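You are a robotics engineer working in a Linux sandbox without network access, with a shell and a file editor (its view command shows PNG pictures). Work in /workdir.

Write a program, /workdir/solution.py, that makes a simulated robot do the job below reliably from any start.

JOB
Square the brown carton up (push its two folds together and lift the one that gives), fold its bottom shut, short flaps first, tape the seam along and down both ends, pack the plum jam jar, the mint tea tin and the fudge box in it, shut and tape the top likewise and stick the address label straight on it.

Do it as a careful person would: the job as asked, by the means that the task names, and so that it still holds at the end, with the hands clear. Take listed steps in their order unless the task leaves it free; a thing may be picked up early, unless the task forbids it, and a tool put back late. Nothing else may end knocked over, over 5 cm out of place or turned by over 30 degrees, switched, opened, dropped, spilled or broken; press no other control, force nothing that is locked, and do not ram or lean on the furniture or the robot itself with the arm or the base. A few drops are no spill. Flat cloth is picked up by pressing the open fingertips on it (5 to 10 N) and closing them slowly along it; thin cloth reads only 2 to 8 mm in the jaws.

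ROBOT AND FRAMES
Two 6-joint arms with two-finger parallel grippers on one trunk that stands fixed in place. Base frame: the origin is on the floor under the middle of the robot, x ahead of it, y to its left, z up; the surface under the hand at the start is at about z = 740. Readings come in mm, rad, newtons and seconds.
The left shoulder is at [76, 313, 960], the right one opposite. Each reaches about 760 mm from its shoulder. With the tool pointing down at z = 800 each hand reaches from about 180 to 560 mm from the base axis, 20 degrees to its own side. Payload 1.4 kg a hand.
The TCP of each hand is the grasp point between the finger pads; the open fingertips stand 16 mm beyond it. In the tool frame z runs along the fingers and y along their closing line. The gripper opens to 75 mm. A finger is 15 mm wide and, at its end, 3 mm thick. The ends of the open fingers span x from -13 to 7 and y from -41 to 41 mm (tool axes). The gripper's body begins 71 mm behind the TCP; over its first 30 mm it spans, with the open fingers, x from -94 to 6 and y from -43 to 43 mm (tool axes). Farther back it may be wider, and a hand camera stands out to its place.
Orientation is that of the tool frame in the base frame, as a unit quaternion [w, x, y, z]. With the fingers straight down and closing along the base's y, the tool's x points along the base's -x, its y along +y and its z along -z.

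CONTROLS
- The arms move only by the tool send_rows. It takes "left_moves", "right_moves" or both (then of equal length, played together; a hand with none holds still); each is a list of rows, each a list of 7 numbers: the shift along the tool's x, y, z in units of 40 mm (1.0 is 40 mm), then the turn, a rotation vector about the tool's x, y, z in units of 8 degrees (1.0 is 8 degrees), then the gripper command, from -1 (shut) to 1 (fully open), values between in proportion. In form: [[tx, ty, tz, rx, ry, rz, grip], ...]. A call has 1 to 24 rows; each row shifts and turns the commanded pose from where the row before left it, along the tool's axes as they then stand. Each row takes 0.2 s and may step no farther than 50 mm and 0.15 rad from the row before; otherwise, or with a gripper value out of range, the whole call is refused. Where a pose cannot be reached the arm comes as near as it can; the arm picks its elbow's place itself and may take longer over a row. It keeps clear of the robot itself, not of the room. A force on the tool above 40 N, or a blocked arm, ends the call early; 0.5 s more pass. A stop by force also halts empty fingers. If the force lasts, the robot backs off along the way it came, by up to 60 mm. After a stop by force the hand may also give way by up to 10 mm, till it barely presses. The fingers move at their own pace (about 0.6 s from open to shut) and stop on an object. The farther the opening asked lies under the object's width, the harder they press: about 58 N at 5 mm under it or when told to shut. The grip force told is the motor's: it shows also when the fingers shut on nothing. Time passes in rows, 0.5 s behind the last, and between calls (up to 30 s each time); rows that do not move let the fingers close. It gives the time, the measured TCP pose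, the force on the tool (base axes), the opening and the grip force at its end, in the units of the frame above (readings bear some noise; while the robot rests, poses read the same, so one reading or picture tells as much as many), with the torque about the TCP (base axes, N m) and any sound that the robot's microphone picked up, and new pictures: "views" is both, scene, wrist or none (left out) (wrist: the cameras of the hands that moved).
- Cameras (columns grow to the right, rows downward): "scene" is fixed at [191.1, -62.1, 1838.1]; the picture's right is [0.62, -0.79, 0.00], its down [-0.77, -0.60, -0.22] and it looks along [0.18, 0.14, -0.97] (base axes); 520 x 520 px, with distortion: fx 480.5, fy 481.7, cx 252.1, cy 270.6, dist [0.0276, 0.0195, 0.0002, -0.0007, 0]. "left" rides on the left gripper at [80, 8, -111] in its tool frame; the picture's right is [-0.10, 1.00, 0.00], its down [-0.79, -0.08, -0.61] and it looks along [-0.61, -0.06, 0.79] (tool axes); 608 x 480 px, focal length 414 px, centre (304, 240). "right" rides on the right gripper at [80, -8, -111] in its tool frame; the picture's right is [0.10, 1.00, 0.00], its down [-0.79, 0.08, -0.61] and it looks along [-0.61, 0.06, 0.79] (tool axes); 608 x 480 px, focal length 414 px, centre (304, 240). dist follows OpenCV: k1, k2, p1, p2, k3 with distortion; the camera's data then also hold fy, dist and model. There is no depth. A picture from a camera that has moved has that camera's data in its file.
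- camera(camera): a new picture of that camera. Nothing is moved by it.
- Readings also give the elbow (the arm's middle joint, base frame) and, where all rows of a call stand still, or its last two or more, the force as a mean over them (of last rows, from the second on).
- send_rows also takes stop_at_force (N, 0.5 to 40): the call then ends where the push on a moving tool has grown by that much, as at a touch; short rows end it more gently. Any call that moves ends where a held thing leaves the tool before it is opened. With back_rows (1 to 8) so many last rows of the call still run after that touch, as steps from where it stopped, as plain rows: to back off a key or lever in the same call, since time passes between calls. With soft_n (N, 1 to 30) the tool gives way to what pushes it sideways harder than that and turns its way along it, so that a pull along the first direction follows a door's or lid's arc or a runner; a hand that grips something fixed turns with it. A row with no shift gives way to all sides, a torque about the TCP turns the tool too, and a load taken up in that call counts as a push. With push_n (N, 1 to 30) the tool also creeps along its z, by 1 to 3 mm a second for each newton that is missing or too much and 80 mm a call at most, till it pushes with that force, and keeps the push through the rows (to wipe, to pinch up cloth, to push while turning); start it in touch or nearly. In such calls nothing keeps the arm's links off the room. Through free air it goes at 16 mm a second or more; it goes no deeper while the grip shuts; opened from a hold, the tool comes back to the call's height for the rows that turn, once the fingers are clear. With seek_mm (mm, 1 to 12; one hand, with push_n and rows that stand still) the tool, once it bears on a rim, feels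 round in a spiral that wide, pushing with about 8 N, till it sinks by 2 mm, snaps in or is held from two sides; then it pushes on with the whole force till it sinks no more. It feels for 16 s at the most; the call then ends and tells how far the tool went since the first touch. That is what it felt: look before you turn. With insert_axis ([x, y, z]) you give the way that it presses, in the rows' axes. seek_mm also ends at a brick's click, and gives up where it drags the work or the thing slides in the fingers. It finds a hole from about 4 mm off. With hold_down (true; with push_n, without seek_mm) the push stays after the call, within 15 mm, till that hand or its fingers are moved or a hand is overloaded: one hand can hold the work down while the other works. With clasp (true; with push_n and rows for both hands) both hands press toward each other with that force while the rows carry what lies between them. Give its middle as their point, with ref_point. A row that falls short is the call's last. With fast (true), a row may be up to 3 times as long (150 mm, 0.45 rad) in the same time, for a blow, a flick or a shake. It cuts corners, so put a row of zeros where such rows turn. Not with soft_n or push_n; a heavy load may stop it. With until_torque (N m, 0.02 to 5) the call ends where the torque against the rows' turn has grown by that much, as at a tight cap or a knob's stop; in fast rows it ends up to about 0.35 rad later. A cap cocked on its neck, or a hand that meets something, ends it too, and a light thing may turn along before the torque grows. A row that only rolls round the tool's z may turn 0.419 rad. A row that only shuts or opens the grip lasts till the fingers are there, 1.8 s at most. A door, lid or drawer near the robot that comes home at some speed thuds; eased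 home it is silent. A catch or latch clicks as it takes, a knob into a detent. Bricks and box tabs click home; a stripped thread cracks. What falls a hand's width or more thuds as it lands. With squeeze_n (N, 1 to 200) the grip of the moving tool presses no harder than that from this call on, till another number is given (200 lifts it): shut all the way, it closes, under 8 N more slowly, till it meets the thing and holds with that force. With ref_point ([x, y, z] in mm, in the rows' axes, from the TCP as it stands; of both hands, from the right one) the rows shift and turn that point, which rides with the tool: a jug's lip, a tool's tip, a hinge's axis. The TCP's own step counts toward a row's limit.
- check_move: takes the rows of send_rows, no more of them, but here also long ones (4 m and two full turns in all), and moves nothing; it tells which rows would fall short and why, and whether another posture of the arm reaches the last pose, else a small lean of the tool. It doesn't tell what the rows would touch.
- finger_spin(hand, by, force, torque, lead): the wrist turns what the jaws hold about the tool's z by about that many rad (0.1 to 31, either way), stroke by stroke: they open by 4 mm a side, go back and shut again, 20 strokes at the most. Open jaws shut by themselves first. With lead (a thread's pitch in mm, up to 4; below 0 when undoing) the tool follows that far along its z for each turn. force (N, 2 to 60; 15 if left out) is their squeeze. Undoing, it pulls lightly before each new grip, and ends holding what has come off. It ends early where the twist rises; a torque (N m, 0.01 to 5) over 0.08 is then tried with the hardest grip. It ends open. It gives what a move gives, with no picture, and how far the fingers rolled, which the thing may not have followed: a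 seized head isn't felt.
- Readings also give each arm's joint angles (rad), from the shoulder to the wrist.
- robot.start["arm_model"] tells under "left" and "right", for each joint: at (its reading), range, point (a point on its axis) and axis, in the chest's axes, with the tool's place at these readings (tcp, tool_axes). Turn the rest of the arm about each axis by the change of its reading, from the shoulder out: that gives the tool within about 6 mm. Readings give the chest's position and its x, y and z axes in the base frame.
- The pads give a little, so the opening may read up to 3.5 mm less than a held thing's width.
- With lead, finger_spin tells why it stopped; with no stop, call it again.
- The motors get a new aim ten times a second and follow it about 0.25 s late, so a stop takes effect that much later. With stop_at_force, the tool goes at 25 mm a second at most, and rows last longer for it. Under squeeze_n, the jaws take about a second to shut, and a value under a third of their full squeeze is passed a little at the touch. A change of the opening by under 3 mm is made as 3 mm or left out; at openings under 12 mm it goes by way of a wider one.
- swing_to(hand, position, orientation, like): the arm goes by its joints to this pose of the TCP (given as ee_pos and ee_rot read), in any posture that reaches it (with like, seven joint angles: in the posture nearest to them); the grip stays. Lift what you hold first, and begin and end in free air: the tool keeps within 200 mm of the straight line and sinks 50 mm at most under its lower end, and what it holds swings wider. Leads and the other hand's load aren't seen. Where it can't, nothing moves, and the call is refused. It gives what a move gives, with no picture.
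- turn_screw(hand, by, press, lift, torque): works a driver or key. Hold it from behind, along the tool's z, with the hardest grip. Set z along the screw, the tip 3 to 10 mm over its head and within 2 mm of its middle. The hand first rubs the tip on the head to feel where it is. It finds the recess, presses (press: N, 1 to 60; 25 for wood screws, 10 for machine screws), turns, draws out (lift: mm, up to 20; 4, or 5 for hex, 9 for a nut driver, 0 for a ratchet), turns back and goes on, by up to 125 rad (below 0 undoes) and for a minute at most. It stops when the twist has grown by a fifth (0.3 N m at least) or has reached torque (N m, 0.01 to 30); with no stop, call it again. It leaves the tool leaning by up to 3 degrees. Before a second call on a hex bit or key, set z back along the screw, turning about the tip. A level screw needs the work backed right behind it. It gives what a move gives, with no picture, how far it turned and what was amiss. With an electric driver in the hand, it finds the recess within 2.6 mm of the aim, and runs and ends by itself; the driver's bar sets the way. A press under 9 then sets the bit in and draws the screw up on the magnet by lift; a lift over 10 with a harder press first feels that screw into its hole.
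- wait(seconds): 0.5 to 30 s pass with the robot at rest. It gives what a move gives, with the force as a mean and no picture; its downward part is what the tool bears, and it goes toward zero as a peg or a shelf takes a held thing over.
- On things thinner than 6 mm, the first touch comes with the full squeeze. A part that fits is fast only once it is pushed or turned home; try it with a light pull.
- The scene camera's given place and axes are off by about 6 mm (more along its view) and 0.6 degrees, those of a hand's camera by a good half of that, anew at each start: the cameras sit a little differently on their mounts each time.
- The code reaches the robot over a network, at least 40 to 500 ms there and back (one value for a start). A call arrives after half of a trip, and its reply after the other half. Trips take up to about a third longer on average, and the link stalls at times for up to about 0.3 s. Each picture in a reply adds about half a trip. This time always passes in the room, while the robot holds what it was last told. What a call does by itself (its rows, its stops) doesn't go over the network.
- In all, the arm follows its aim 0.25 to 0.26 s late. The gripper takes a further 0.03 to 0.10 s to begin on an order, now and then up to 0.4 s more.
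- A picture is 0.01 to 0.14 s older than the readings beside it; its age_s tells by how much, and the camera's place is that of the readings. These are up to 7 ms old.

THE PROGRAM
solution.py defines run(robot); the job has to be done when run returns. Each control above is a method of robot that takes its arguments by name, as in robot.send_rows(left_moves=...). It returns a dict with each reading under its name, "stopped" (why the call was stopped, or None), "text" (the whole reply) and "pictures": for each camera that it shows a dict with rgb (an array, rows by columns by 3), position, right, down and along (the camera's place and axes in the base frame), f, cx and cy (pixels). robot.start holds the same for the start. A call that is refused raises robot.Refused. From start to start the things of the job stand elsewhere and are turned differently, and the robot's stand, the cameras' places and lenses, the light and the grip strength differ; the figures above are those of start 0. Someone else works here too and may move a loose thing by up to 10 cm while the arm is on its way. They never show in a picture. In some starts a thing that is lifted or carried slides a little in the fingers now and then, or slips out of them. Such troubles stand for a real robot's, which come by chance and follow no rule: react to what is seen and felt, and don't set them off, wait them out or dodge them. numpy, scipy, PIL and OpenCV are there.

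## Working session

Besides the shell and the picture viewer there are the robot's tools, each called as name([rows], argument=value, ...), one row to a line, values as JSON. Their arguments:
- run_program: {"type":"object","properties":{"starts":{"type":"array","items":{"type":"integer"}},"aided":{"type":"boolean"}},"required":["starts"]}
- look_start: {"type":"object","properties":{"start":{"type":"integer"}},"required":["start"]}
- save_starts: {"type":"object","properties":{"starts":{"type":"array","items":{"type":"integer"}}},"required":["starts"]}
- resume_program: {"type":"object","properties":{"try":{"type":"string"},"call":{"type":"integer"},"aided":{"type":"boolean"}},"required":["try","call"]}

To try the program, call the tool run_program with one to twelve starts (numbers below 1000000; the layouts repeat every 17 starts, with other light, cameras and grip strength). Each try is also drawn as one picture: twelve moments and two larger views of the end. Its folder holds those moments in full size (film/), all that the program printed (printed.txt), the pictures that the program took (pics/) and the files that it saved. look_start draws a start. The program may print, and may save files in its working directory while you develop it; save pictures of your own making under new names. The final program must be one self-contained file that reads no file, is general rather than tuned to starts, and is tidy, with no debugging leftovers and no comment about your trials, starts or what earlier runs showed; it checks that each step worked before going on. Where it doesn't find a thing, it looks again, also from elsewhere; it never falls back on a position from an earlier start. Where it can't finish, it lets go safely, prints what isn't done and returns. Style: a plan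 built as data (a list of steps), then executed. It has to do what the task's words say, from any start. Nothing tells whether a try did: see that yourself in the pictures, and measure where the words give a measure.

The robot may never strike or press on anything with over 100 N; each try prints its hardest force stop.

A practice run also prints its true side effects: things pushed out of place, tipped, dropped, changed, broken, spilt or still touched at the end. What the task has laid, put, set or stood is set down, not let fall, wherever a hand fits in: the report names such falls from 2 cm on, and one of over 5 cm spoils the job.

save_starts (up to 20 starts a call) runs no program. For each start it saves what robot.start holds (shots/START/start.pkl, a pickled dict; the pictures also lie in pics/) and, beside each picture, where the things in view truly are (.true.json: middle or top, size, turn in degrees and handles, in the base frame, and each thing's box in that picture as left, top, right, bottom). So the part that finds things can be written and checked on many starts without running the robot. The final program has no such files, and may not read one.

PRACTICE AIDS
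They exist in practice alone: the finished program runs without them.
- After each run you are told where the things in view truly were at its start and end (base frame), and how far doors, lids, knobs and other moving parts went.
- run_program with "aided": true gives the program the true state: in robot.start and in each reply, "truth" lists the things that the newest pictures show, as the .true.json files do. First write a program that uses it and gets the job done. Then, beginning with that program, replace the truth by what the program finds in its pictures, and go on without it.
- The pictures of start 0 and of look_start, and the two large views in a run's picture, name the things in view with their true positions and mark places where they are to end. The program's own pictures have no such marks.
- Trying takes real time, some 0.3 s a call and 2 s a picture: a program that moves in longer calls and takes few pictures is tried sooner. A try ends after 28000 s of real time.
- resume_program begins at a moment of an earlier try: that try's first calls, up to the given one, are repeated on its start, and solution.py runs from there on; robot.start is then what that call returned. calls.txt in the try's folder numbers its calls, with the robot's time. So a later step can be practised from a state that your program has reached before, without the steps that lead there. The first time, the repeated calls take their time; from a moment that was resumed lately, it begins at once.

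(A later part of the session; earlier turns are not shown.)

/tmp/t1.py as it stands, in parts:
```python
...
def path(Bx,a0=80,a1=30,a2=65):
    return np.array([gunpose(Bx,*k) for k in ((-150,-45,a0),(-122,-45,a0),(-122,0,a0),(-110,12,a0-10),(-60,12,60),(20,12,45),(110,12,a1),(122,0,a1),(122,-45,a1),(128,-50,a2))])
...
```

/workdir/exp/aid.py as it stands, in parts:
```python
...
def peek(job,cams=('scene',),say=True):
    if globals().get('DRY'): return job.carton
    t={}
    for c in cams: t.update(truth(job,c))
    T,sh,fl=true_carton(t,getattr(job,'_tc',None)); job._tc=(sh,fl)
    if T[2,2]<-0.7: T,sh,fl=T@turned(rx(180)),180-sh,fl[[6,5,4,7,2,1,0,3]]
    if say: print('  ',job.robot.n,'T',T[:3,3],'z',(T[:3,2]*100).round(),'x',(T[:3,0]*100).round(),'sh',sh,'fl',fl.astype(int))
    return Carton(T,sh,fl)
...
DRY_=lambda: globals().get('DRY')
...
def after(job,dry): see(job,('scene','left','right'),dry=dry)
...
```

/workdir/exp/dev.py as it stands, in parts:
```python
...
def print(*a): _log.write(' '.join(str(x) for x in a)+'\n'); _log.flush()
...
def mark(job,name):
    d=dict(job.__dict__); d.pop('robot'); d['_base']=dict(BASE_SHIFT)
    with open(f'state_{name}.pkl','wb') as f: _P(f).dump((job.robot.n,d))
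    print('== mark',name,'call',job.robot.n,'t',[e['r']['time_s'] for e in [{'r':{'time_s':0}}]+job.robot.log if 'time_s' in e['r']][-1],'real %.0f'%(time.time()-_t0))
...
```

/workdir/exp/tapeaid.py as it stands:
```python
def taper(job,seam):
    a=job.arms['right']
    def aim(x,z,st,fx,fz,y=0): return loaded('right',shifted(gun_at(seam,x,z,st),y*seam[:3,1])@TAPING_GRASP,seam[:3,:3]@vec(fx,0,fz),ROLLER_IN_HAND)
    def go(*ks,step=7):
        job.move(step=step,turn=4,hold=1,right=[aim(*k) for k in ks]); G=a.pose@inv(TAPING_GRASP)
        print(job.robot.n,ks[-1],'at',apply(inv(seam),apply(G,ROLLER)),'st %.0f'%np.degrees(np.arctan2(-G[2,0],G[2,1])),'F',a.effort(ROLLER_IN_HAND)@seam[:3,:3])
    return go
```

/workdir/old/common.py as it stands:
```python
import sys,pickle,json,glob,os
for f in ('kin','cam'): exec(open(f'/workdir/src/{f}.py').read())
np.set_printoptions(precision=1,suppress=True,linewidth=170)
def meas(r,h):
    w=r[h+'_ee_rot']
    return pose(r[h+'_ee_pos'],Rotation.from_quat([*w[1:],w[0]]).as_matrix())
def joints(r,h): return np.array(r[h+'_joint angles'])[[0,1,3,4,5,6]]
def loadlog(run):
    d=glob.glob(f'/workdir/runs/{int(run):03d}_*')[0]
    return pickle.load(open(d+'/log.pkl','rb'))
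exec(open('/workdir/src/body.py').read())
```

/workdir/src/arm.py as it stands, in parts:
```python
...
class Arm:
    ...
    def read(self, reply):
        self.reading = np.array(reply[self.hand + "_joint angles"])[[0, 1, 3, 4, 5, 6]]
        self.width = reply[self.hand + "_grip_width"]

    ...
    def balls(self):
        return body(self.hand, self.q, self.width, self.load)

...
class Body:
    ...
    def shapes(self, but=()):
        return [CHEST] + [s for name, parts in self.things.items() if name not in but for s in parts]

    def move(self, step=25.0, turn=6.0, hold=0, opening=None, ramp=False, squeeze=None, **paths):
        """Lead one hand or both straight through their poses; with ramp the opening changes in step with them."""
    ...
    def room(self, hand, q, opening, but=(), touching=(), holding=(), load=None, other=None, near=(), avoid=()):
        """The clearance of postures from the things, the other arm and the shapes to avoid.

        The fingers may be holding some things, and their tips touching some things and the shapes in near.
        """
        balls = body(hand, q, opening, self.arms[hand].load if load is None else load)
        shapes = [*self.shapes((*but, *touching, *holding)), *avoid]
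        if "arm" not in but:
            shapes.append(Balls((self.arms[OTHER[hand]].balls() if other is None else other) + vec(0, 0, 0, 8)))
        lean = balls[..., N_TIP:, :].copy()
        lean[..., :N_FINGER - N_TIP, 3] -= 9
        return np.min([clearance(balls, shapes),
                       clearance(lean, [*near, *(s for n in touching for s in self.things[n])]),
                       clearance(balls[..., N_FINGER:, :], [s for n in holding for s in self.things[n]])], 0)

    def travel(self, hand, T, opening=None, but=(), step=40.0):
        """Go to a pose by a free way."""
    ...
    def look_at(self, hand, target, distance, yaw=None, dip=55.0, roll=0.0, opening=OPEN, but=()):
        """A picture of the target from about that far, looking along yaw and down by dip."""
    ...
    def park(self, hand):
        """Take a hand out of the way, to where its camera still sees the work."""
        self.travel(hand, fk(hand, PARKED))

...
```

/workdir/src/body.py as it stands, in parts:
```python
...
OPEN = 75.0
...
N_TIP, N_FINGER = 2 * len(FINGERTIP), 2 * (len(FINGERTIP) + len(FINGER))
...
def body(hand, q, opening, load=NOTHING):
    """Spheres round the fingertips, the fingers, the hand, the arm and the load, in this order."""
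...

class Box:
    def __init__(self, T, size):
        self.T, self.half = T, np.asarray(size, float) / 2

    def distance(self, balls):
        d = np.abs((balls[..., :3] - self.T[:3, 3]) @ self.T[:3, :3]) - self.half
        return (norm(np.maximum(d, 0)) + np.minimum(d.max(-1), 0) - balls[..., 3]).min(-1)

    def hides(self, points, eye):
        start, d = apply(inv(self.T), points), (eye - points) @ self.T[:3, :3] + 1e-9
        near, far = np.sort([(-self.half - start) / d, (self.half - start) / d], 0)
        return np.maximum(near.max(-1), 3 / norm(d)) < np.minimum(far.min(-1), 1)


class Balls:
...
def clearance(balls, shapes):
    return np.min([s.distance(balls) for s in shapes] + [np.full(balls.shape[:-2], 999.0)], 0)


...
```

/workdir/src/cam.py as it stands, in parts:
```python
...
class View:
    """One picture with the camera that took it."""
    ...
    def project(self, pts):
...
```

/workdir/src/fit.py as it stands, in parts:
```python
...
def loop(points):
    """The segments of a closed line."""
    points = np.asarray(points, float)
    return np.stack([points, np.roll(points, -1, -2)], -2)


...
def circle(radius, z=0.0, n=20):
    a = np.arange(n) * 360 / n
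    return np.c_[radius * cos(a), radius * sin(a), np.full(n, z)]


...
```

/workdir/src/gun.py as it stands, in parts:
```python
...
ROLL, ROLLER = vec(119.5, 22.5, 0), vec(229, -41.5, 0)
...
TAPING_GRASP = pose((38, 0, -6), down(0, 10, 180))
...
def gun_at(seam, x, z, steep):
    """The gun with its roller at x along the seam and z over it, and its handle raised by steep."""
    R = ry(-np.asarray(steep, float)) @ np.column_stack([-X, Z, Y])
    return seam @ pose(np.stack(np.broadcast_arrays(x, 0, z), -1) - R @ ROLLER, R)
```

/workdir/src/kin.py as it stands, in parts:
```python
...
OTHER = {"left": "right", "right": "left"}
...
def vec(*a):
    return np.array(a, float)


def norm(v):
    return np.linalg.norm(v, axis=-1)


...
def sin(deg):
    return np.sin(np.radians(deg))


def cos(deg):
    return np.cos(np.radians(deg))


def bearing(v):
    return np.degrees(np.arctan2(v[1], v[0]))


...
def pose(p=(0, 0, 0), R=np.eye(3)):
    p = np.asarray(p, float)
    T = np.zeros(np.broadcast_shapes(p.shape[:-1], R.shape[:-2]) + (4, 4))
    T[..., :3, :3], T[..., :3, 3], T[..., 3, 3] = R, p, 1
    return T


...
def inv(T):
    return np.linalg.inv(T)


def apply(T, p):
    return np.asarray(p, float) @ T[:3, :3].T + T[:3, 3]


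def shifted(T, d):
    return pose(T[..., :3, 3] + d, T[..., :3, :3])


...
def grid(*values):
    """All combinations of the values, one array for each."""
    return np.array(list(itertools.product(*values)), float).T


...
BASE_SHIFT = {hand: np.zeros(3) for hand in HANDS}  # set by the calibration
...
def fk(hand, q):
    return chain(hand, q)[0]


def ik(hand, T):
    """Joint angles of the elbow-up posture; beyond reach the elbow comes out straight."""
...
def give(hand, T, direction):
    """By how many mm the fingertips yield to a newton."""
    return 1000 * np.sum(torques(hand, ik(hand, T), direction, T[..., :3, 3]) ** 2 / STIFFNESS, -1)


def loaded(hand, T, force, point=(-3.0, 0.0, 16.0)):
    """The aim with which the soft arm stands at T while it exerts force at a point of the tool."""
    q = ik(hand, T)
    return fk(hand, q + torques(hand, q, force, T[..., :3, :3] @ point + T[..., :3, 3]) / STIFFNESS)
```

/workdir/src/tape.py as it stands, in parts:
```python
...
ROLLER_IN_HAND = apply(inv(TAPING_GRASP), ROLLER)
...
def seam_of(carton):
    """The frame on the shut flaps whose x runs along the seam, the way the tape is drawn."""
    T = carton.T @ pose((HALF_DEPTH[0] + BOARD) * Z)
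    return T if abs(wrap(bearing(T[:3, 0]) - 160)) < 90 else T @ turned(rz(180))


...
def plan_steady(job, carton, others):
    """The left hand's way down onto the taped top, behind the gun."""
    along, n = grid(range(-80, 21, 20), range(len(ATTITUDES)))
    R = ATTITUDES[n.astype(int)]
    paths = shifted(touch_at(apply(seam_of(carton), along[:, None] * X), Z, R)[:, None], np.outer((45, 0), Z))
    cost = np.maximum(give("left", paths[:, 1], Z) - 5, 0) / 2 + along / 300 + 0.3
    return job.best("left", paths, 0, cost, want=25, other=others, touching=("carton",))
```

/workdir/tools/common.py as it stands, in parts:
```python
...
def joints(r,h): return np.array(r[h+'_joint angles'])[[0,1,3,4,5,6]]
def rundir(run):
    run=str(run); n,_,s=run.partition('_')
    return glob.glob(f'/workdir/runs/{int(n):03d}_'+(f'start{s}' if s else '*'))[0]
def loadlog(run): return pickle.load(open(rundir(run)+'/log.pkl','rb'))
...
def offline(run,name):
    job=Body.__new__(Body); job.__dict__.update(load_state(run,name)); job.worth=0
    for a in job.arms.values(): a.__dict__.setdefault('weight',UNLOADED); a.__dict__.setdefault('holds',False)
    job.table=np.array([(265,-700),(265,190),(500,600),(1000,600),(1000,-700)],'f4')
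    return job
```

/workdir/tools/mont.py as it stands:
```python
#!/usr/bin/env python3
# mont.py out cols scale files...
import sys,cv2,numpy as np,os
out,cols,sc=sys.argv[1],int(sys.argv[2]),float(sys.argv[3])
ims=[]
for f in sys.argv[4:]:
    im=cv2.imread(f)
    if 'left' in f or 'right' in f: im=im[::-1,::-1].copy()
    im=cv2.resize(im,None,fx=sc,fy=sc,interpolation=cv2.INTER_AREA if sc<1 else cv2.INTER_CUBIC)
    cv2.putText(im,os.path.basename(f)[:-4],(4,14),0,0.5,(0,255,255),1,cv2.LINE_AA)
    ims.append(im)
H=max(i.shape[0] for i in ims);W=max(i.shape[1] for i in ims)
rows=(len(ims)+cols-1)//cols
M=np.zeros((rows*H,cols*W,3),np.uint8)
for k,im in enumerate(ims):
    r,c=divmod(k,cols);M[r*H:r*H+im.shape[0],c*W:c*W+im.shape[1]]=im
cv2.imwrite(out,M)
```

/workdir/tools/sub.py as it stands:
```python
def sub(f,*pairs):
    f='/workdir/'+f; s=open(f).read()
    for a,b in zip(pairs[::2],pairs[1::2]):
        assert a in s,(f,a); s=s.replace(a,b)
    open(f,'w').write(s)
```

View /tmp/m.png

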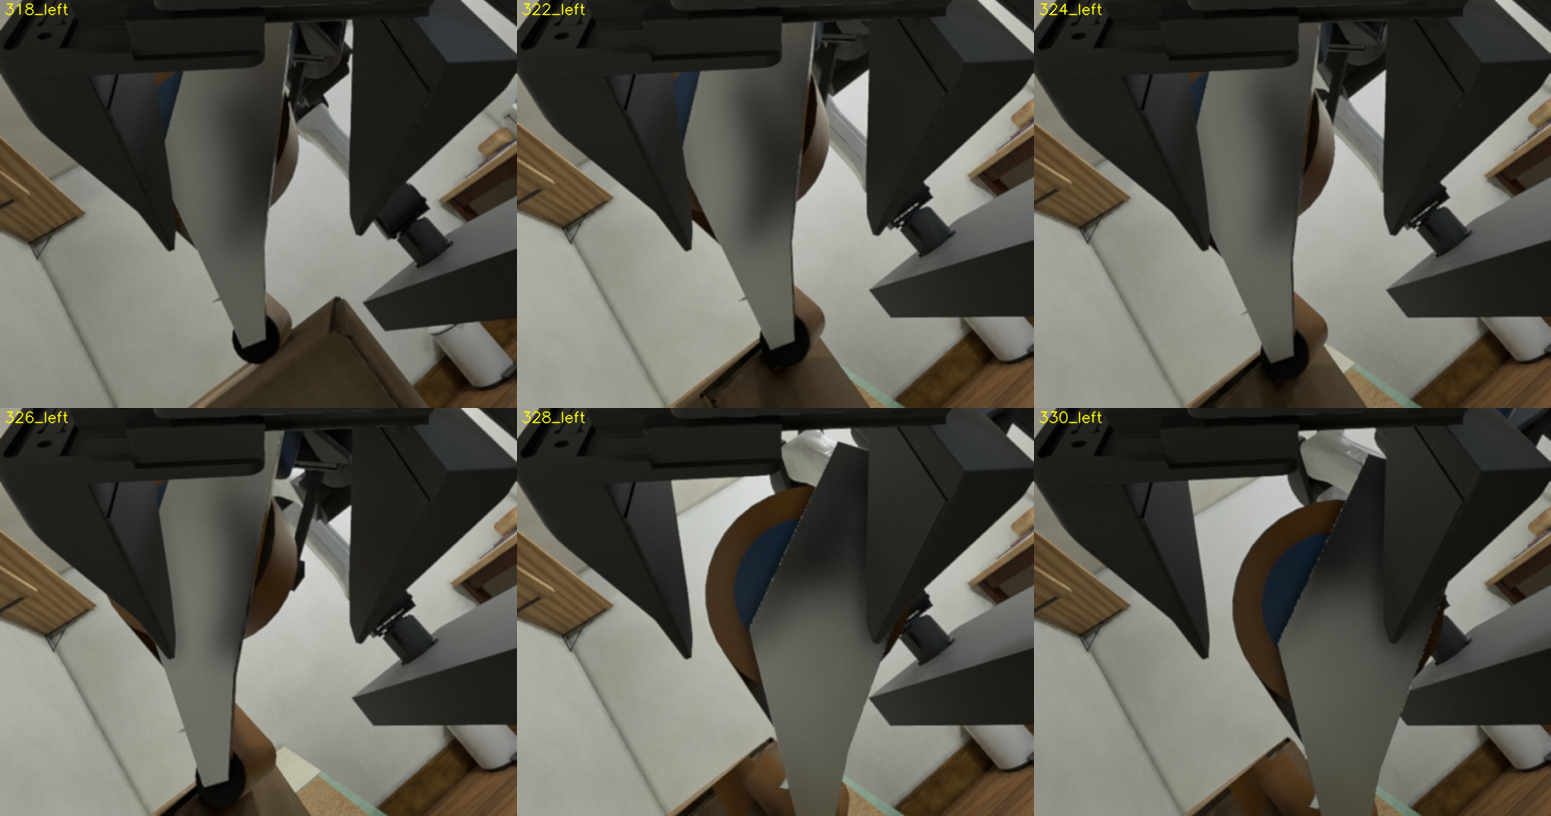

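```bash
cd /workdir && cat runs/055*/pics/326_left.json | head -c 600; cat >> tools/common.py <<'EOF'

def pic_view(job,path):
    from PIL import Image
    j=json.load(open(path[:-4]+'.json')); j['rgb']=np.array(Image.open(path).convert('RGB')); v=View(j); h=path[:-4].split('_')[-1]
    if h=='scene': return v
    a=job.arms[h]; v.hand=h; v.held=[w.held for w in job.views if w.hand==h][0]; v.opening=OPEN
    v.reading=ik(h,shifted(v.T@inv(v.held),BASE_SHIFT[h])); v.T=fk(h,v.reading+a.offset)@v.held@a.mount
    return v
def draw(im,v,segs,col=(255,0,0),S=1):
    for a,b in np.reshape(segs,(-1,2,3)):
        P=np.linspace(a,b,6); ok=apply(inv(v.T),P)[:,2]>20
        if ok.sum()>1: cv2.polylines(im,[(((v.project(P[ok])+.5)*S-.5)*16).astype(np.int32)],False,col,1,cv2.LINE_AA,4)
    return im
def box_edges(b):
    c=apply(b.T,grid((-1,1),(-1,1),(-1,1)).T*b.half)
    return np.array([(c[i],c[j]) for i in range(8) for j in range(i) if bin(i^j).count('1')==1])
EOF
cat > /tmp/g.py <<'EOF'
exec(open('/workdir/tools/common.py').read())
job=offline('53','along'); a=job.arms['right']
true=seam_of(job.carton); L={e['n']:e for e in loadlog('55')}
outs=[]
for f,n in ((318,270),(322,274),(324,276),(326,278)):
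    v=pic_view(job,rundir('55')+f'/pics/{f}_left.png')
    G=fk('right',joints(L[n]['r'],'right')+a.offset)@inv(TAPING_GRASP)
    S=4; im=cv2.resize((255*(v.rgb/255)**.55).astype('u1'),None,fx=S,fy=S,interpolation=cv2.INTER_CUBIC)
    draw(im,v,loop(apply(G,circle(12.5,-25)+ROLLER)),(0,255,0),S)
    draw(im,v,box_edges(Box(true@pose(-50*Z),(227,157,100))),(255,0,0),S)
    c=(v.project(apply(G,ROLLER))*S).astype(int); im=np.pad(im,((400,400),(400,400),(0,0)))
    outs.append(im[c[1]+400-260:c[1]+400+340,c[0]+400-300:c[0]+400+300][::-1,::-1])
cv2.imwrite('/tmp/m.png',np.vstack([np.hstack(outs[:2]),np.hstack(outs[2:])])[...,::-1])
EOF
python3 /tmp/g.py
```

```text
{"position": [349.4, 261.3, 914.1], "right": [0.8275, -0.0207, 0.5612], "down": [-0.5301, 0.3012, 0.7927], "along": [-0.1854, -0.9534, 0.2383], "f": 414.2, "cx": 304.0, "cy": 240.0, "age_s": 0.126}
```

View /tmp/m.png

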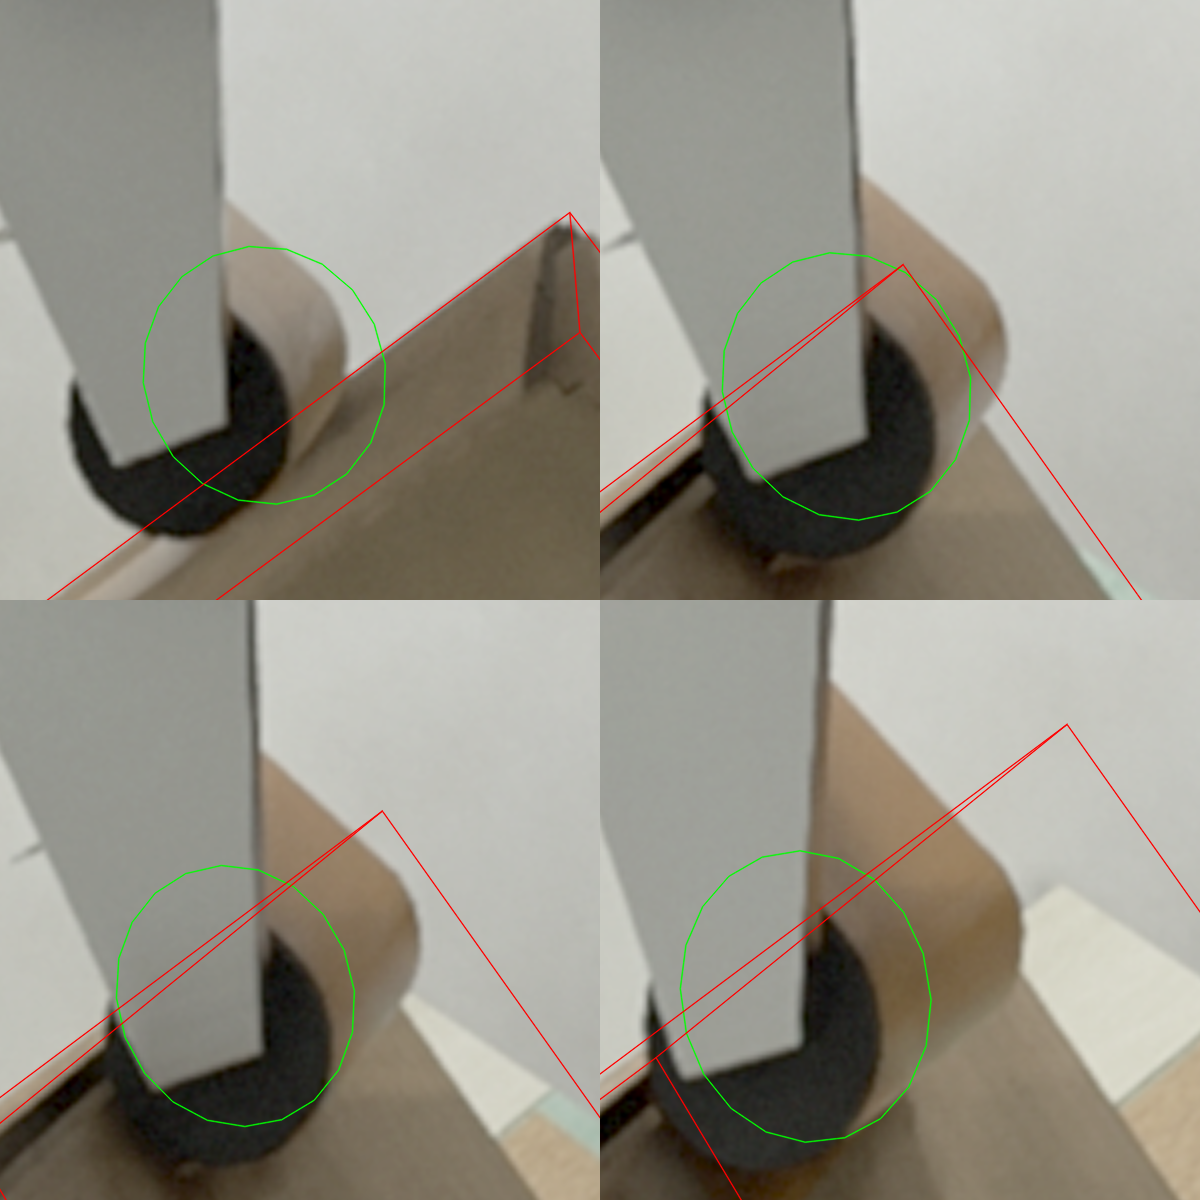

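```bash
cd /workdir && cat > exp/p3.py <<'EOF'
RESUME=('53','along')
def main(job):
    true=seam_of(job.carton); seam=shifted(true,vec(4.3,7.5,3.4)); go=taper(job,seam); L=job.arms['left']; ex=seam[:3,0]
    P=np.array([gun_at(seam,*k)@TAPING_GRASP for k in ((85,12.5,42),(135,15,28),(126,-45,28),(126,-45,60))])
    P=np.concatenate([P,[loaded('right',P[0],-6*Z,ROLLER_IN_HAND),loaded('right',P[2],-6*ex,ROLLER_IN_HAND),loaded('right',P[3],-6*ex,ROLLER_IN_HAND)]])
    others=body('right',ik('right',P),22,job.arms['right'].load).reshape(-1,4)
    job.worth=0; path=plan_steady(job,job.carton,others); print('# steady',job.worth,apply(inv(seam),path[1,:3,3]),path[1,:3,2]@seam[:3,:3]*100,path[1,:3,0]@seam[:3,:3]*100,give('left',path[1],Z))
    job.travel('left',path[0],0); job.move(step=8,hold=1,left=[path[1],loaded('left',path[1],-13*Z)])
    go((98,12.5,32,0.8,-6),(100,12.5,32,0.5,0))
    go((146,17,26,0.7,0),(146,-34,26,0,-0.7)); mark(job,'over')
    job.move(step=5,left=loaded('left',path[1],-13*Z+3*ex))
    go((130,-34,26,0,-0.7),(120,-34,26,-6,-0.5)); peek(job,('scene',))
    go((120,-55,26,-6,-0.8)); peek(job,('scene',)); mark(job,'down')
    for st in (34,42,50,58,66): go((120,-57,st,-6,-0.8))
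    go((126,-60,66,0,-0.5)); job.move(step=5,left=loaded('left',path[1],-13*Z))
    go((160,-55,66,0,0)); peek(job,('scene',)); mark(job,'cut')
    job.move(step=10,left=path[0])
    if not DRY_():
        job.park('left'); job.travel('right',gun_at(seam,0,150,70)@TAPING_GRASP); job.park('right'); after(job,None)
        job.look_at('left',apply(seam,(100,0,-20)),230,bearing(-ex),35)
EOF
tools/b exp/p3.py
```

```text
resume 053_start10 call 269
# steady -0.8842487935686711 [-68.8   0.3  12.7] [-48.9  42.1 -76.4] [ 57.9 -49.8 -64.6] 6.449049622335723
```

resume_program(try="053_start10", call=269, aided=true)

```text
start 10: the program ran to its end; ended at 528 s after 3 calls; force stops 0; side effects: pk carton back bottom is still touched; pk gun is still touched; picture: runs/056_start10/film.png
truly, at the start (base frame, mm): brown carton middle [449.0, 54.0, 742.0], turned -93.0 degrees; plum jam jar middle [568.0, 406.0, 778.0], turned -66.0 degrees; brown carton inside top [404.0, 57.0, 818.0], turned -93.0 degrees; mint tea tin middle [611.0, 310.0, 779.0], turned -66.0 degrees; fudge box middle [513.0, 320.0, 764.0], turned -64.0 degrees; address label middle [485.0, -311.0, 815.0], turned -96.0 degrees; brown carton back bottom flap middle [352.0, -91.0, 751.0], turned to 0.0 degrees (shut 90.0, open 0.0); brown carton back wall middle [441.0, -95.0, 751.0], turned to 178.0 degrees (shut 90.0, open 0.0); brown carton front bottom flap middle [360.0, 59.0, 742.0], turned to 0.0 degrees (shut 90.0, open 0.0); brown carton left bottom flap middle [366.0, 94.0, 748.0], turned to 0.0 degrees (shut 90.0, open 0.0); brown carton left wall middle [451.0, 89.0, 748.0], turned to 2.0 degrees (shut 90.0, open 0.0); brown carton back top flap middle [530.0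, -100.0, 751.0], turned to 0.0 degrees (shut 90.0, open 0.0); brown carton front top flap middle [538.0, 50.0, 742.0], turned to 0.0 degrees (shut 90.0, open 0.0); brown carton left top flap middle [536.0, 85.0, 748.0], turned to 0.0 degrees (shut 90.0, open 0.0); label feeder middle [511.0, -314.0, 777.0], turned -96.0 degrees
truly, at the end (base frame, mm): brown carton middle [425.0, -53.0, 866.0], turned -19.0 degrees; plum jam jar middle [568.0, 406.0, 778.0], turned -66.0 degrees; brown carton inside top [451.0, 19.0, 911.0], turned -19.0 degrees; mint tea tin middle [611.0, 310.0, 779.0], turned -66.0 degrees; fudge box middle [513.0, 320.0, 764.0], turned -64.0 degrees; address label middle [485.0, -311.0, 815.0], turned -96.0 degrees; brown carton right bottom flap middle [520.0, -5.0, 913.0], turned to 90.0 degrees (shut 90.0, open 0.0); brown carton back bottom flap middle [464.0, 56.0, 917.0], turned to 90.3 degrees (shut 90.0, open 0.0); blue tape gun middle [275.0, 78.0, 1049.0], turned -19.0 degrees; brown carton front bottom flap middle [438.0, -17.0, 917.0], turned to 90.3 degrees (shut 90.0, open 0.0); brown carton back wall middle [476.0, 92.0, 866.0], turned to 90.2 degrees (shut 90.0, open 0.0); brown carton left bottom flap middle [381.0, 44.0, 913.0], turned to 90.0 degrees (shut 90.0, open 0.0); brown carton back top flap middle [476.0, 91.0, 778.0], turned to 1.7 degrees (shut 90.0, open 0.0); brown carton left wall middle [345.0, 57.0, 866.0], turned to 89.8 degrees (shut 90.0, open 0.0); brown carton left top flap middle [346.0, 56.0, 782.0], turned to 1.3 degrees (shut 90.0, open 0.0); label feeder middle [511.0, -314.0, 777.0], turned -96.0 degrees
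truly, parts that move: brown carton back bottom flap turns from 90 (shut) to 0 (open) degrees: 0 at the start, 0 to 90.3 on the way, 90.3 at the end; brown carton back wall turns from 90 (shut) to 0 (open) degrees: 178 at the start, 90.2 to 178 on the way, 90.2 at the end; brown carton front bottom flap turns from 90 (shut) to 0 (open) degrees: 0 at the start, 0 to 90.3 on the way, 90.3 at the end; brown carton left bottom flap turns from 90 (shut) to 0 (open) degrees: 0 at the start, 0 to 90 on the way, 90 at the end; brown carton left wall turns from 90 (shut) to 0 (open) degrees: 2 at the start, 2 to 89.8 on the way, 89.8 at the end; brown carton back top flap turns from 90 (shut) to 0 (open) degrees: 0 at the start, 0 to 1.8 on the way, 1.7 at the end; brown carton front top flap turns from 90 (shut) to 0 (open) degrees: 0 at the start, 0 to 0 on the way, 0 at the end; brown carton left top flap turns from 90 (shut) to 0 (open) degrees: 0 at the start, 0 to 1.3 on the way, 1.3 at the end
```

```bash
cd /workdir && D=$(tools/last); cat $D/out.txt; python3 tools/mont.py /tmp/m.png 2 0.8 $(ls $D/pics/*left.png | tail -2)
```

```text
# steady -0.8842487935686711 [-68.8   0.3  12.7] [-48.9  42.1 -76.4] [ 57.9 -49.8 -64.6] 6.449049622335723
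  NOTE 272 right hand out of reach, approached as far as the arm can: row 14 (row 14: the arm would meet the other arm; short by 6.0 mm and 0.017 rad)
  NOTE 272 heard: rip
Traceback (most recent call last):
  File "solution.py", line 1611, in run
    try: main(job)
         ~~~~^^^^^
  File "solution.py", line 1698, in main
    go((98,12.5,32,0.8,-6),(100,12.5,32,0.5,0))
    ~~^^^^^^^^^^^^^^^^^^^^^^^^^^^^^^^^^^^^^^^^^
  File "solution.py", line 1687, in go
    job.move(step=step,turn=4,hold=1,right=[aim(*k) for k in ks]); G=a.pose@inv(TAPING_GRASP)
    ~~~~~~~~^^^^^^^^^^^^^^^^^^^^^^^^^^^^^^^^^^^^^^^^^^^^^^^^^^^^^
  File "solution.py", line 565, in move
    raise Failed(reply["stopped"] or "the arm fell short of its way")
<run_path>.Failed: the arm fell short of its way
ls: cannot access '/workdir/runs/056_start10/pics/*left.png': No such file or directory
Traceback (most recent call last):
  File "/workdir/tools/mont.py", line 12, in <module>
    H=max(i.shape[0] for i in ims);W=max(i.shape[1] for i in ims)
ValueError: max() iterable argument is empty
```

View /tmp/m.png

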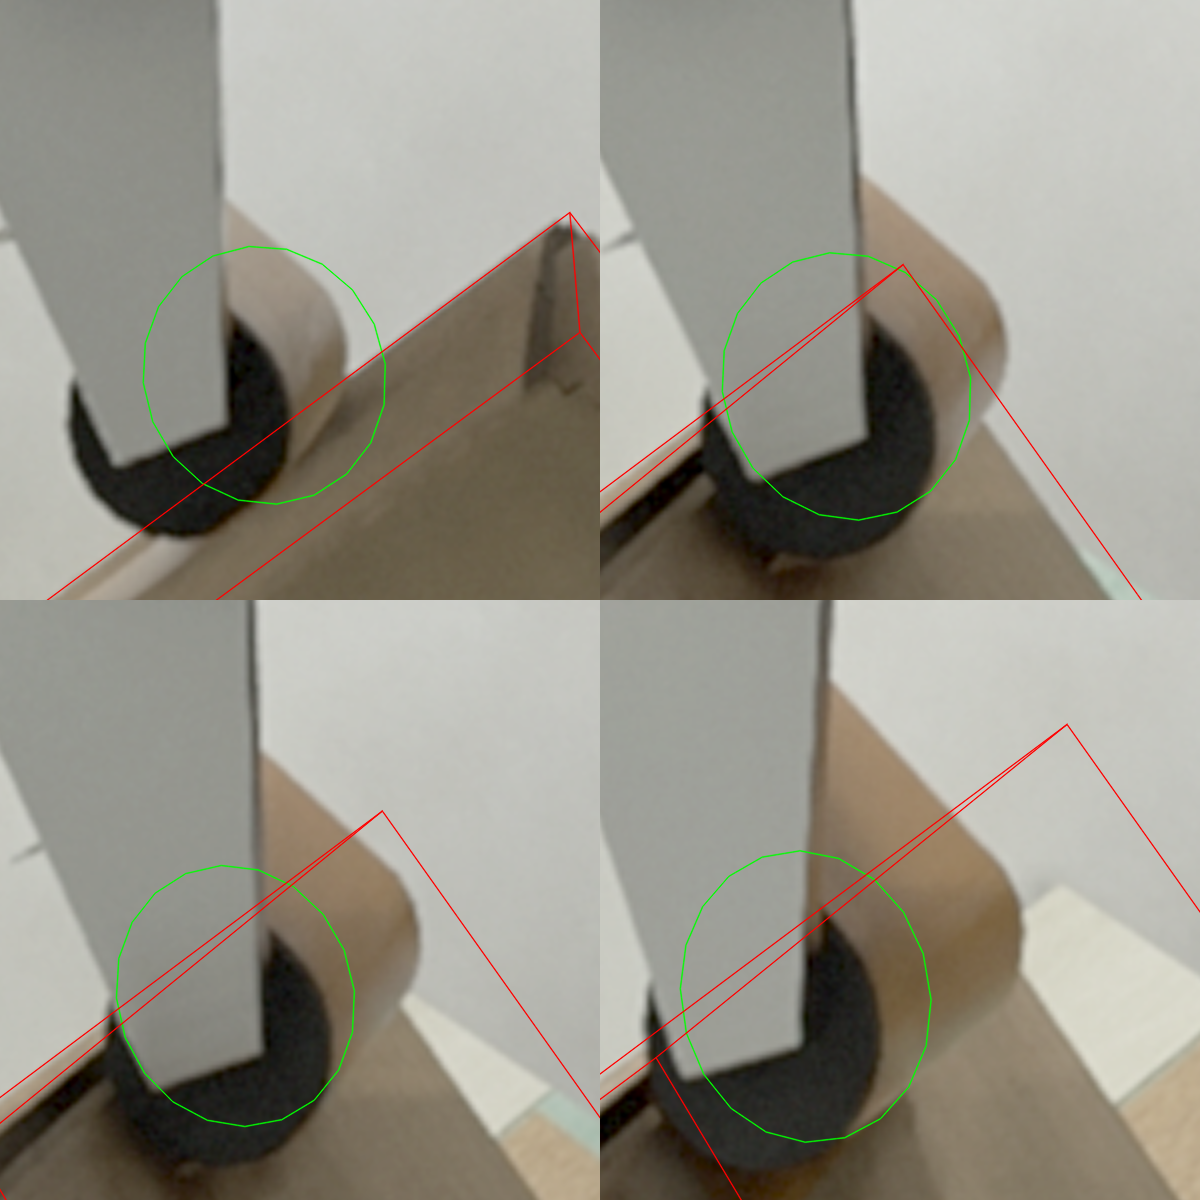

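```bash
cd /workdir && cat > /tmp/g.py <<'EOF'
exec(open('/workdir/tools/common.py').read())
job=offline('53','along')
for run,n in (('56',272),('52',274),('54',275),('54',279),('54',283),('54',286)):
    e={e['n']:e for e in loadlog(run)}
    r=e[n]['r']; Lq=joints(r,'left'); Lc=e[n]['order']['left'][0]; Rq=joints(r,'right'); Rc=e[n-1]['order']['right'][0] if run!='54' else e[n]['order']['right'][0]
    def d(a,b):
        A=body('left',a,0); B=body('right',b,22); D=norm(A[:,None,:3]-B[None,:,:3])-A[:,None,3]-B[None,:,3]; i,j=np.unravel_index(D.argmin(),D.shape); return '%.0f (%d,%d)'%(D.min(),i,j)
    print(run,n,'act-act',d(Lq,Rq),'Lcmd-Ract',d(Lc,Rq),'Lact-Rcmd',d(Lq,Rc),'cmd-cmd',d(Lc,Rc))
    if run!='54': print(r['text'][:400])
EOF
python3 /tmp/g.py; tail -3 runs/056*/calls.txt | cut -c1-600
```

```text
56 272 act-act 45 (71,5) Lcmd-Ract 30 (71,5) Lact-Rcmd 47 (70,5) cmd-cmd 27 (70,5)
time_s: 527.5
left_ee_pos: [520.8, 10.3, 924.2]
left_ee_rot: [0.264, 0.482, 0.82, -0.159]
left_contact_force: [-1.5, 0.1, 14.4]
left_moment: [-0.06, -0.16, 0.01]
left_grip_width: 0.0
left_grip_force: 39.1
left_joint angles: [0.499, 0.757, 0.0, 1.07, 0.768, 1.248, -0.471]
left_elbow: [237.0, 204.1, 1151.9]
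right_ee_pos: [221.3, 109.7, 1083.1]
right_ee_rot: [0.694, -0.622, 0.362, 0.021]
right_contac
270 519.7 s send_rows
271 524.2 s send_rows
272 527.5 s send_rowsTraceback (most recent call last):
  File "/tmp/g.py", line 5, in <module>
    r=e[n]['r']; Lq=joints(r,'left'); Lc=e[n]['order']['left'][0]; Rq=joints(r,'right'); Rc=e[n-1]['order']['right'][0] if run!='54' else e[n]['order']['right'][0]
                                                                                            ~~~~~~^^^^^^^^^
KeyError: 'order'
```

```bash
cd /workdir && python3 - <<'EOF'
exec(open('tools/sub.py').read())
sub('src/arm.py','''        if "arm" not in but:
            shapes.append(Balls((self.arms[OTHER[hand]].balls() if other is None else other) + vec(0, 0, 0, 8)))
        lean = balls[..., N_TIP:, :].copy()
        lean[..., :N_FINGER - N_TIP, 3] -= 9
        return np.min([clearance(balls, shapes),
''','''        arms = [] if "arm" in but else [Balls(bulky(self.arms[OTHER[hand]].balls() if other is None else other))]
        lean = balls[..., N_TIP:, :].copy()
        lean[..., :N_FINGER - N_TIP, 3] -= 9
        return np.min([clearance(balls, shapes), clearance(bulky(balls), arms),
''')
sub('src/body.py','''class Box:
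''','''def bulky(balls):
    """The robot keeps its arms' links farther from each other than they need to be."""
    return balls + np.where(balls[..., 3:] < 30, 4, 28) * vec(0, 0, 0, 1)


class Box:
''')
EOF
tools/b exp/p3.py
```

```text
resume 053_start10 call 269
# steady -1.008180605252162 [-31.8  -3.5  11.6] [-25.5  72.5 -64. ] [ 85.8 -13.5 -49.5] 5.346943476762845
```

resume_program(try="053_start10", call=269, aided=true)

```text
start 10: the program ran to its end; ended at 569 s after 27 calls; force stops 0; side effects: pk gun is still touched; picture: runs/057_start10/film.png
truly, at the start (base frame, mm): brown carton middle [449.0, 54.0, 742.0], turned -93.0 degrees; plum jam jar middle [568.0, 406.0, 778.0], turned -66.0 degrees; brown carton inside top [404.0, 57.0, 818.0], turned -93.0 degrees; mint tea tin middle [611.0, 310.0, 779.0], turned -66.0 degrees; fudge box middle [513.0, 320.0, 764.0], turned -64.0 degrees; address label middle [485.0, -311.0, 815.0], turned -96.0 degrees; brown carton back bottom flap middle [352.0, -91.0, 751.0], turned to 0.0 degrees (shut 90.0, open 0.0); brown carton back wall middle [441.0, -95.0, 751.0], turned to 178.0 degrees (shut 90.0, open 0.0); brown carton front bottom flap middle [360.0, 59.0, 742.0], turned to 0.0 degrees (shut 90.0, open 0.0); brown carton left bottom flap middle [366.0, 94.0, 748.0], turned to 0.0 degrees (shut 90.0, open 0.0); brown carton left wall middle [451.0, 89.0, 748.0], turned to 2.0 degrees (shut 90.0, open 0.0); brown carton back top flap middle [530.0, -100.0, 751.0], turned to 0.0 degrees (shut 90.0, open 0.0); brown carton front top flap middle [538.0, 50.0, 742.0], turned to 0.0 degrees (shut 90.0, open 0.0); brown carton left top flap middle [536.0, 85.0, 748.0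], turned to 0.0 degrees (shut 90.0, open 0.0); label feeder middle [511.0, -314.0, 777.0], turned -96.0 degrees
truly, at the end (base frame, mm): brown carton middle [422.0, -44.0, 866.0], turned -19.0 degrees; plum jam jar middle [568.0, 406.0, 778.0], turned -66.0 degrees; brown carton inside top [447.0, 29.0, 911.0], turned -19.0 degrees; mint tea tin middle [611.0, 310.0, 779.0], turned -66.0 degrees; fudge box middle [513.0, 320.0, 764.0], turned -64.0 degrees; address label middle [485.0, -311.0, 815.0], turned -96.0 degrees; blue tape gun middle [285.0, -349.0, 998.0], turned -137.0 degrees; brown carton left bottom flap middle [377.0, 52.0, 913.0], turned to 90.0 degrees (shut 90.0, open 0.0); brown carton left wall middle [341.0, 65.0, 866.0], turned to 89.8 degrees (shut 90.0, open 0.0); brown carton front bottom flap middle [434.0, -8.0, 917.0], turned to 90.3 degrees (shut 90.0, open 0.0); brown carton back bottom flap middle [459.0, 65.0, 917.0], turned to 90.3 degrees (shut 90.0, open 0.0); brown carton left top flap middle [342.0, 64.0, 782.0], turned to 1.3 degrees (shut 90.0, open 0.0); brown carton back wall middle [472.0, 102.0, 866.0], turned to 90.2 degrees (shut 90.0, open 0.0); brown carton right bottom flap middle [517.0, 5.0, 913.0], turned to 90.0 degrees (shut 90.0, open 0.0); brown carton front top flap middle [422.0, -44.0, 778.0], turned to -0.0 degrees (shut 90.0, open 0.0); brown carton right wall middle [553.0, -7.0, 866.0], turned to 89.8 degrees (shut 90.0, open 0.0)
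truly, parts that move: brown carton back bottom flap turns from 90 (shut) to 0 (open) degrees: 0 at the start, 0 to 90.3 on the way, 90.3 at the end; brown carton back wall turns from 90 (shut) to 0 (open) degrees: 178 at the start, 90.2 to 178 on the way, 90.2 at the end; brown carton front bottom flap turns from 90 (shut) to 0 (open) degrees: 0 at the start, 0 to 90.3 on the way, 90.3 at the end; brown carton left bottom flap turns from 90 (shut) to 0 (open) degrees: 0 at the start, 0 to 90 on the way, 90 at the end; brown carton left wall turns from 90 (shut) to 0 (open) degrees: 2 at the start, 2 to 89.9 on the way, 89.8 at the end; brown carton back top flap turns from 90 (shut) to 0 (open) degrees: 0 at the start, 0 to 1.9 on the way, 1.9 at the end; brown carton front top flap turns from 90 (shut) to 0 (open) degrees: 0 at the start, 0 to 0 on the way, -0 at the end; brown carton left top flap turns from 90 (shut) to 0 (open) degrees: 0 at the start, 0 to 1.3 on the way, 1.3 at the end
```

```bash
cd /workdir && D=$(tools/last); cat $D/out.txt; python3 tools/mont.py /tmp/m.png 2 0.8 $(ls $D/pics/*left.png | tail -2)
```

```text
# steady -1.008180605252162 [-31.8  -3.5  11.6] [-25.5  72.5 -64. ] [ 85.8 -13.5 -49.5] 5.346943476762845
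  NOTE 272 heard: rip
272 (100, 12.5, 32, 0.5, 0) at [97.8  2.3 17. ] st 32 F [ 0.3 -0.4 -0.5]
273 (146, -34, 26, 0, -0.7) at [142.2   6.3 -34.2] st 26 F [ 0.1 -0.6 -0.7]
== mark over call 273 t 531.5 real 40
  NOTE 275 heard: snap, rip
275 (120, -34, 26, -6, -0.5) at [124.7   3.9 -32.2] st 26 F [-9.9 -3.8 -2.7]
   276 T [453.8  17.2 865.8] z [  0.  -1. 100.] x [ 95. -32.  -0.] sh 89.8 fl [90 90 90 90  1  0  0  1]
  NOTE 277 heard: rip
277 (120, -55, 26, -6, -0.8) at [125.3  -2.4 -45.5] st 26 F [-10.1  -3.6  -3.9]
   278 T [454.8  18.7 865.8] z [  0.  -0. 100.] x [ 95. -33.  -0.] sh 89.9 fl [90 90 90 90  1  0  1  1]
== mark down call 278 t 537.5 real 55
279 (120, -57, 34, -6, -0.8) at [124.5  -5.7 -42.8] st 33 F [-8.8 -2.9 -4.2]
280 (120, -57, 42, -6, -0.8) at [124.7  -8.1 -44.4] st 42 F [-7.3 -1.1 -3. ]
  NOTE 281 heard: snap
281 (120, -57, 50, -6, -0.8) at [124.4  -6.8 -46.7] st 50 F [-7.4 -1.7 -3.5]
282 (120, -57, 58, -6, -0.8) at [126.3  -8.1 -44. ] st 58 F [-7.6 -2.6 -4.4]
283 (120, -57, 66, -6, -0.8) at [127.5  -9.6 -42.6] st 66 F [-7.2 -1.7 -3.7]
284 (126, -60, 66, 0, -0.5) at [137.7  -9.  -47.8] st 67 F [-1.3 -0.7 -2.1]
286 (160, -55, 66, 0, 0) at [157.   -1.1 -46.9] st 66 F [-0.6 -2.5 -3. ]
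   287 T [455.1  18.7 865.8] z [  0.  -0. 100.] x [ 95. -33.  -0.] sh 89.8 fl [90 90 90 90  1  0  1  1]
== mark cut call 287 t 552.0 real 89
   294 T [446.8  28.9 865.9] z [  0.  -0. 100.] x [ 95. -32.  -0.] sh 89.8 fl [90 90 90 90  0  0  1  1]
```

```bash
cd /workdir && D=$(tools/last); ls $D/pics/*png | xargs -n1 basename | tr '\n' ' '; python3 tools/mont.py /tmp/m.png 3 0.8 $(ls $D/pics/*left.png | tail -2) $(ls $D/pics/*scene.png | head -2 | tail -1)
```

```text
316_scene.png 323_scene.png 325_scene.png 334_scene.png 339_scene.png 340_left.png 341_right.png 343_left.png 
```

View /tmp/m.png

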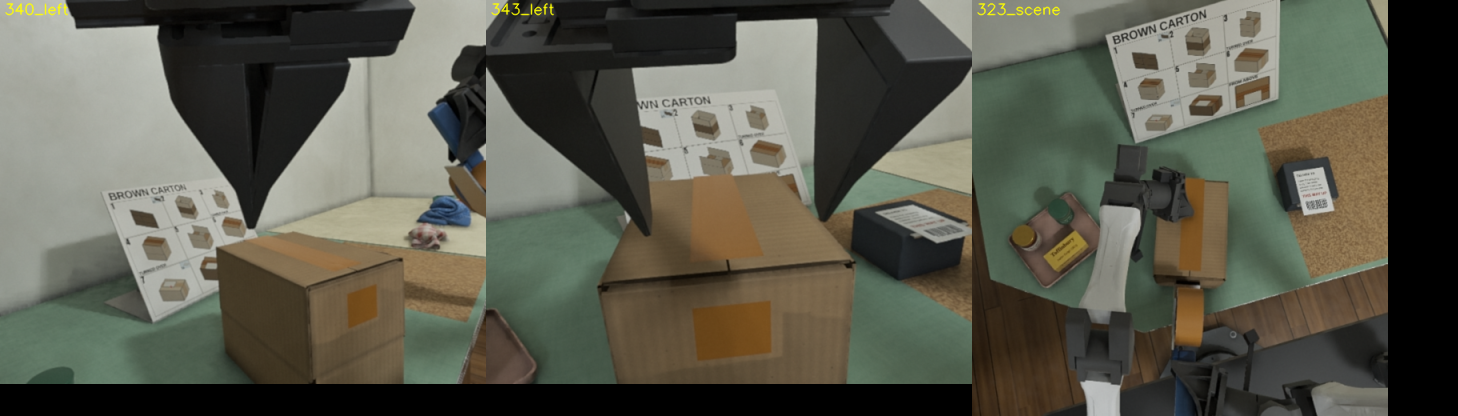

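```bash
cd /workdir && cat > exp/p3.py <<'EOF'
RESUME=('53','along')
def main(job):
    true=seam_of(job.carton); seam=shifted(true,vec(4.3,7.5,3.4)); go=taper(job,seam); L=job.arms['left']; ex=seam[:3,0]
    P=np.array([gun_at(seam,*k)@TAPING_GRASP for k in ((85,12.5,42),(135,15,28),(126,-45,28),(126,-45,60))])
    P=np.concatenate([P,[loaded('right',P[0],-6*Z,ROLLER_IN_HAND),loaded('right',P[2],-6*ex,ROLLER_IN_HAND),loaded('right',P[3],-6*ex,ROLLER_IN_HAND)]])
    others=body('right',ik('right',P),22,job.arms['right'].load).reshape(-1,4)
    path=plan_steady(job,job.carton,others)
    job.travel('left',path[0],0); job.move(step=8,hold=1,left=[path[1],loaded('left',path[1],-13*Z+1.5*ex)]); job.path=path
    go((100,12.5,26,0.8,-5)); mark(job,'steady')
    go((112,12.5,26,0.6,-2.5))
    for b in (30,60,90): go((117+12.5*sin(b),12.5*cos(b)-2,26,-2.5*sin(b)+.6*cos(b),-2.5*cos(b)-.6*sin(b)))
    for z in (-14,-26,-38): go((129,z,26,-2.5,-0.8))
    go((127,-52,26,-4,-1)); peek(job,('scene',)); mark(job,'down')
    for st in (42,54): go((127,-54,st,-4,-0.8))
    go((132,-54,54,0,-0.5))
    go((150,-50,54,0,0)); mark(job,'cut')
    job.move(step=10,left=path[0])
    if not DRY_():
        job.park('left'); job.travel('right',gun_at(seam,0,150,70)@TAPING_GRASP); job.park('right'); after(job,None)
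        job.look_at('left',apply(seam,(100,0,-20)),230,bearing(-ex),35)
EOF
tools/b exp/p3.py
```

```text
resume 053_start10 call 269
```

resume_program(try="053_start10", call=269, aided=true)

```text
start 10: the program ran to its end; ended at 560 s after 25 calls; force stops 0; side effects: pk gun is still touched; picture: runs/058_start10/film.png
truly, at the start (base frame, mm): brown carton middle [449.0, 54.0, 742.0], turned -93.0 degrees; plum jam jar middle [568.0, 406.0, 778.0], turned -66.0 degrees; brown carton inside top [404.0, 57.0, 818.0], turned -93.0 degrees; mint tea tin middle [611.0, 310.0, 779.0], turned -66.0 degrees; fudge box middle [513.0, 320.0, 764.0], turned -64.0 degrees; address label middle [485.0, -311.0, 815.0], turned -96.0 degrees; brown carton back bottom flap middle [352.0, -91.0, 751.0], turned to 0.0 degrees (shut 90.0, open 0.0); brown carton back wall middle [441.0, -95.0, 751.0], turned to 178.0 degrees (shut 90.0, open 0.0); brown carton front bottom flap middle [360.0, 59.0, 742.0], turned to 0.0 degrees (shut 90.0, open 0.0); brown carton left bottom flap middle [366.0, 94.0, 748.0], turned to 0.0 degrees (shut 90.0, open 0.0); brown carton left wall middle [451.0, 89.0, 748.0], turned to 2.0 degrees (shut 90.0, open 0.0); brown carton back top flap middle [530.0, -100.0, 751.0], turned to 0.0 degrees (shut 90.0, open 0.0); brown carton front top flap middle [538.0, 50.0, 742.0], turned to 0.0 degrees (shut 90.0, open 0.0); brown carton left top flap middle [536.0, 85.0, 748.0], turned to 0.0 degrees (shut 90.0, open 0.0); label feeder middle [511.0, -314.0, 777.0], turned -96.0 degrees
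truly, at the end (base frame, mm): brown carton middle [426.0, -50.0, 866.0], turned -18.0 degrees; plum jam jar middle [568.0, 406.0, 778.0], turned -66.0 degrees; brown carton inside top [450.0, 23.0, 911.0], turned -18.0 degrees; mint tea tin middle [611.0, 310.0, 779.0], turned -66.0 degrees; fudge box middle [513.0, 320.0, 764.0], turned -64.0 degrees; address label middle [485.0, -311.0, 815.0], turned -96.0 degrees; blue tape gun middle [286.0, -349.0, 997.0], turned -136.0 degrees; brown carton left bottom flap middle [380.0, 46.0, 913.0], turned to 90.0 degrees (shut 90.0, open 0.0); brown carton left wall middle [344.0, 58.0, 866.0], turned to 89.8 degrees (shut 90.0, open 0.0); brown carton back bottom flap middle [462.0, 59.0, 917.0], turned to 90.3 degrees (shut 90.0, open 0.0); brown carton front bottom flap middle [438.0, -14.0, 917.0], turned to 90.3 degrees (shut 90.0, open 0.0); brown carton left top flap middle [345.0, 58.0, 782.0], turned to 1.3 degrees (shut 90.0, open 0.0); brown carton back wall middle [474.0, 96.0, 866.0], turned to 90.2 degrees (shut 90.0, open 0.0); brown carton right bottom flap middle [520.0, -1.0, 913.0], turned to 90.0 degrees (shut 90.0, open 0.0); brown carton front top flap middle [426.0, -50.0, 778.0], turned to 0.4 degrees (shut 90.0, open 0.0); brown carton right wall middle [556.0, -12.0, 866.0], turned to 89.8 degrees (shut 90.0, open 0.0)
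truly, parts that move: brown carton back bottom flap turns from 90 (shut) to 0 (open) degrees: 0 at the start, 0 to 90.3 on the way, 90.3 at the end; brown carton back wall turns from 90 (shut) to 0 (open) degrees: 178 at the start, 90.2 to 178 on the way, 90.2 at the end; brown carton front bottom flap turns from 90 (shut) to 0 (open) degrees: 0 at the start, 0 to 90.3 on the way, 90.3 at the end; brown carton left bottom flap turns from 90 (shut) to 0 (open) degrees: 0 at the start, 0 to 90.1 on the way, 90 at the end; brown carton left wall turns from 90 (shut) to 0 (open) degrees: 2 at the start, 2 to 89.8 on the way, 89.8 at the end; brown carton back top flap turns from 90 (shut) to 0 (open) degrees: 0 at the start, 0 to 1.8 on the way, 1.5 at the end; brown carton front top flap turns from 90 (shut) to 0 (open) degrees: 0 at the start, 0 to 0.4 on the way, 0.4 at the end; brown carton left top flap turns from 90 (shut) to 0 (open) degrees: 0 at the start, 0 to 1.3 on the way, 1.3 at the end
```

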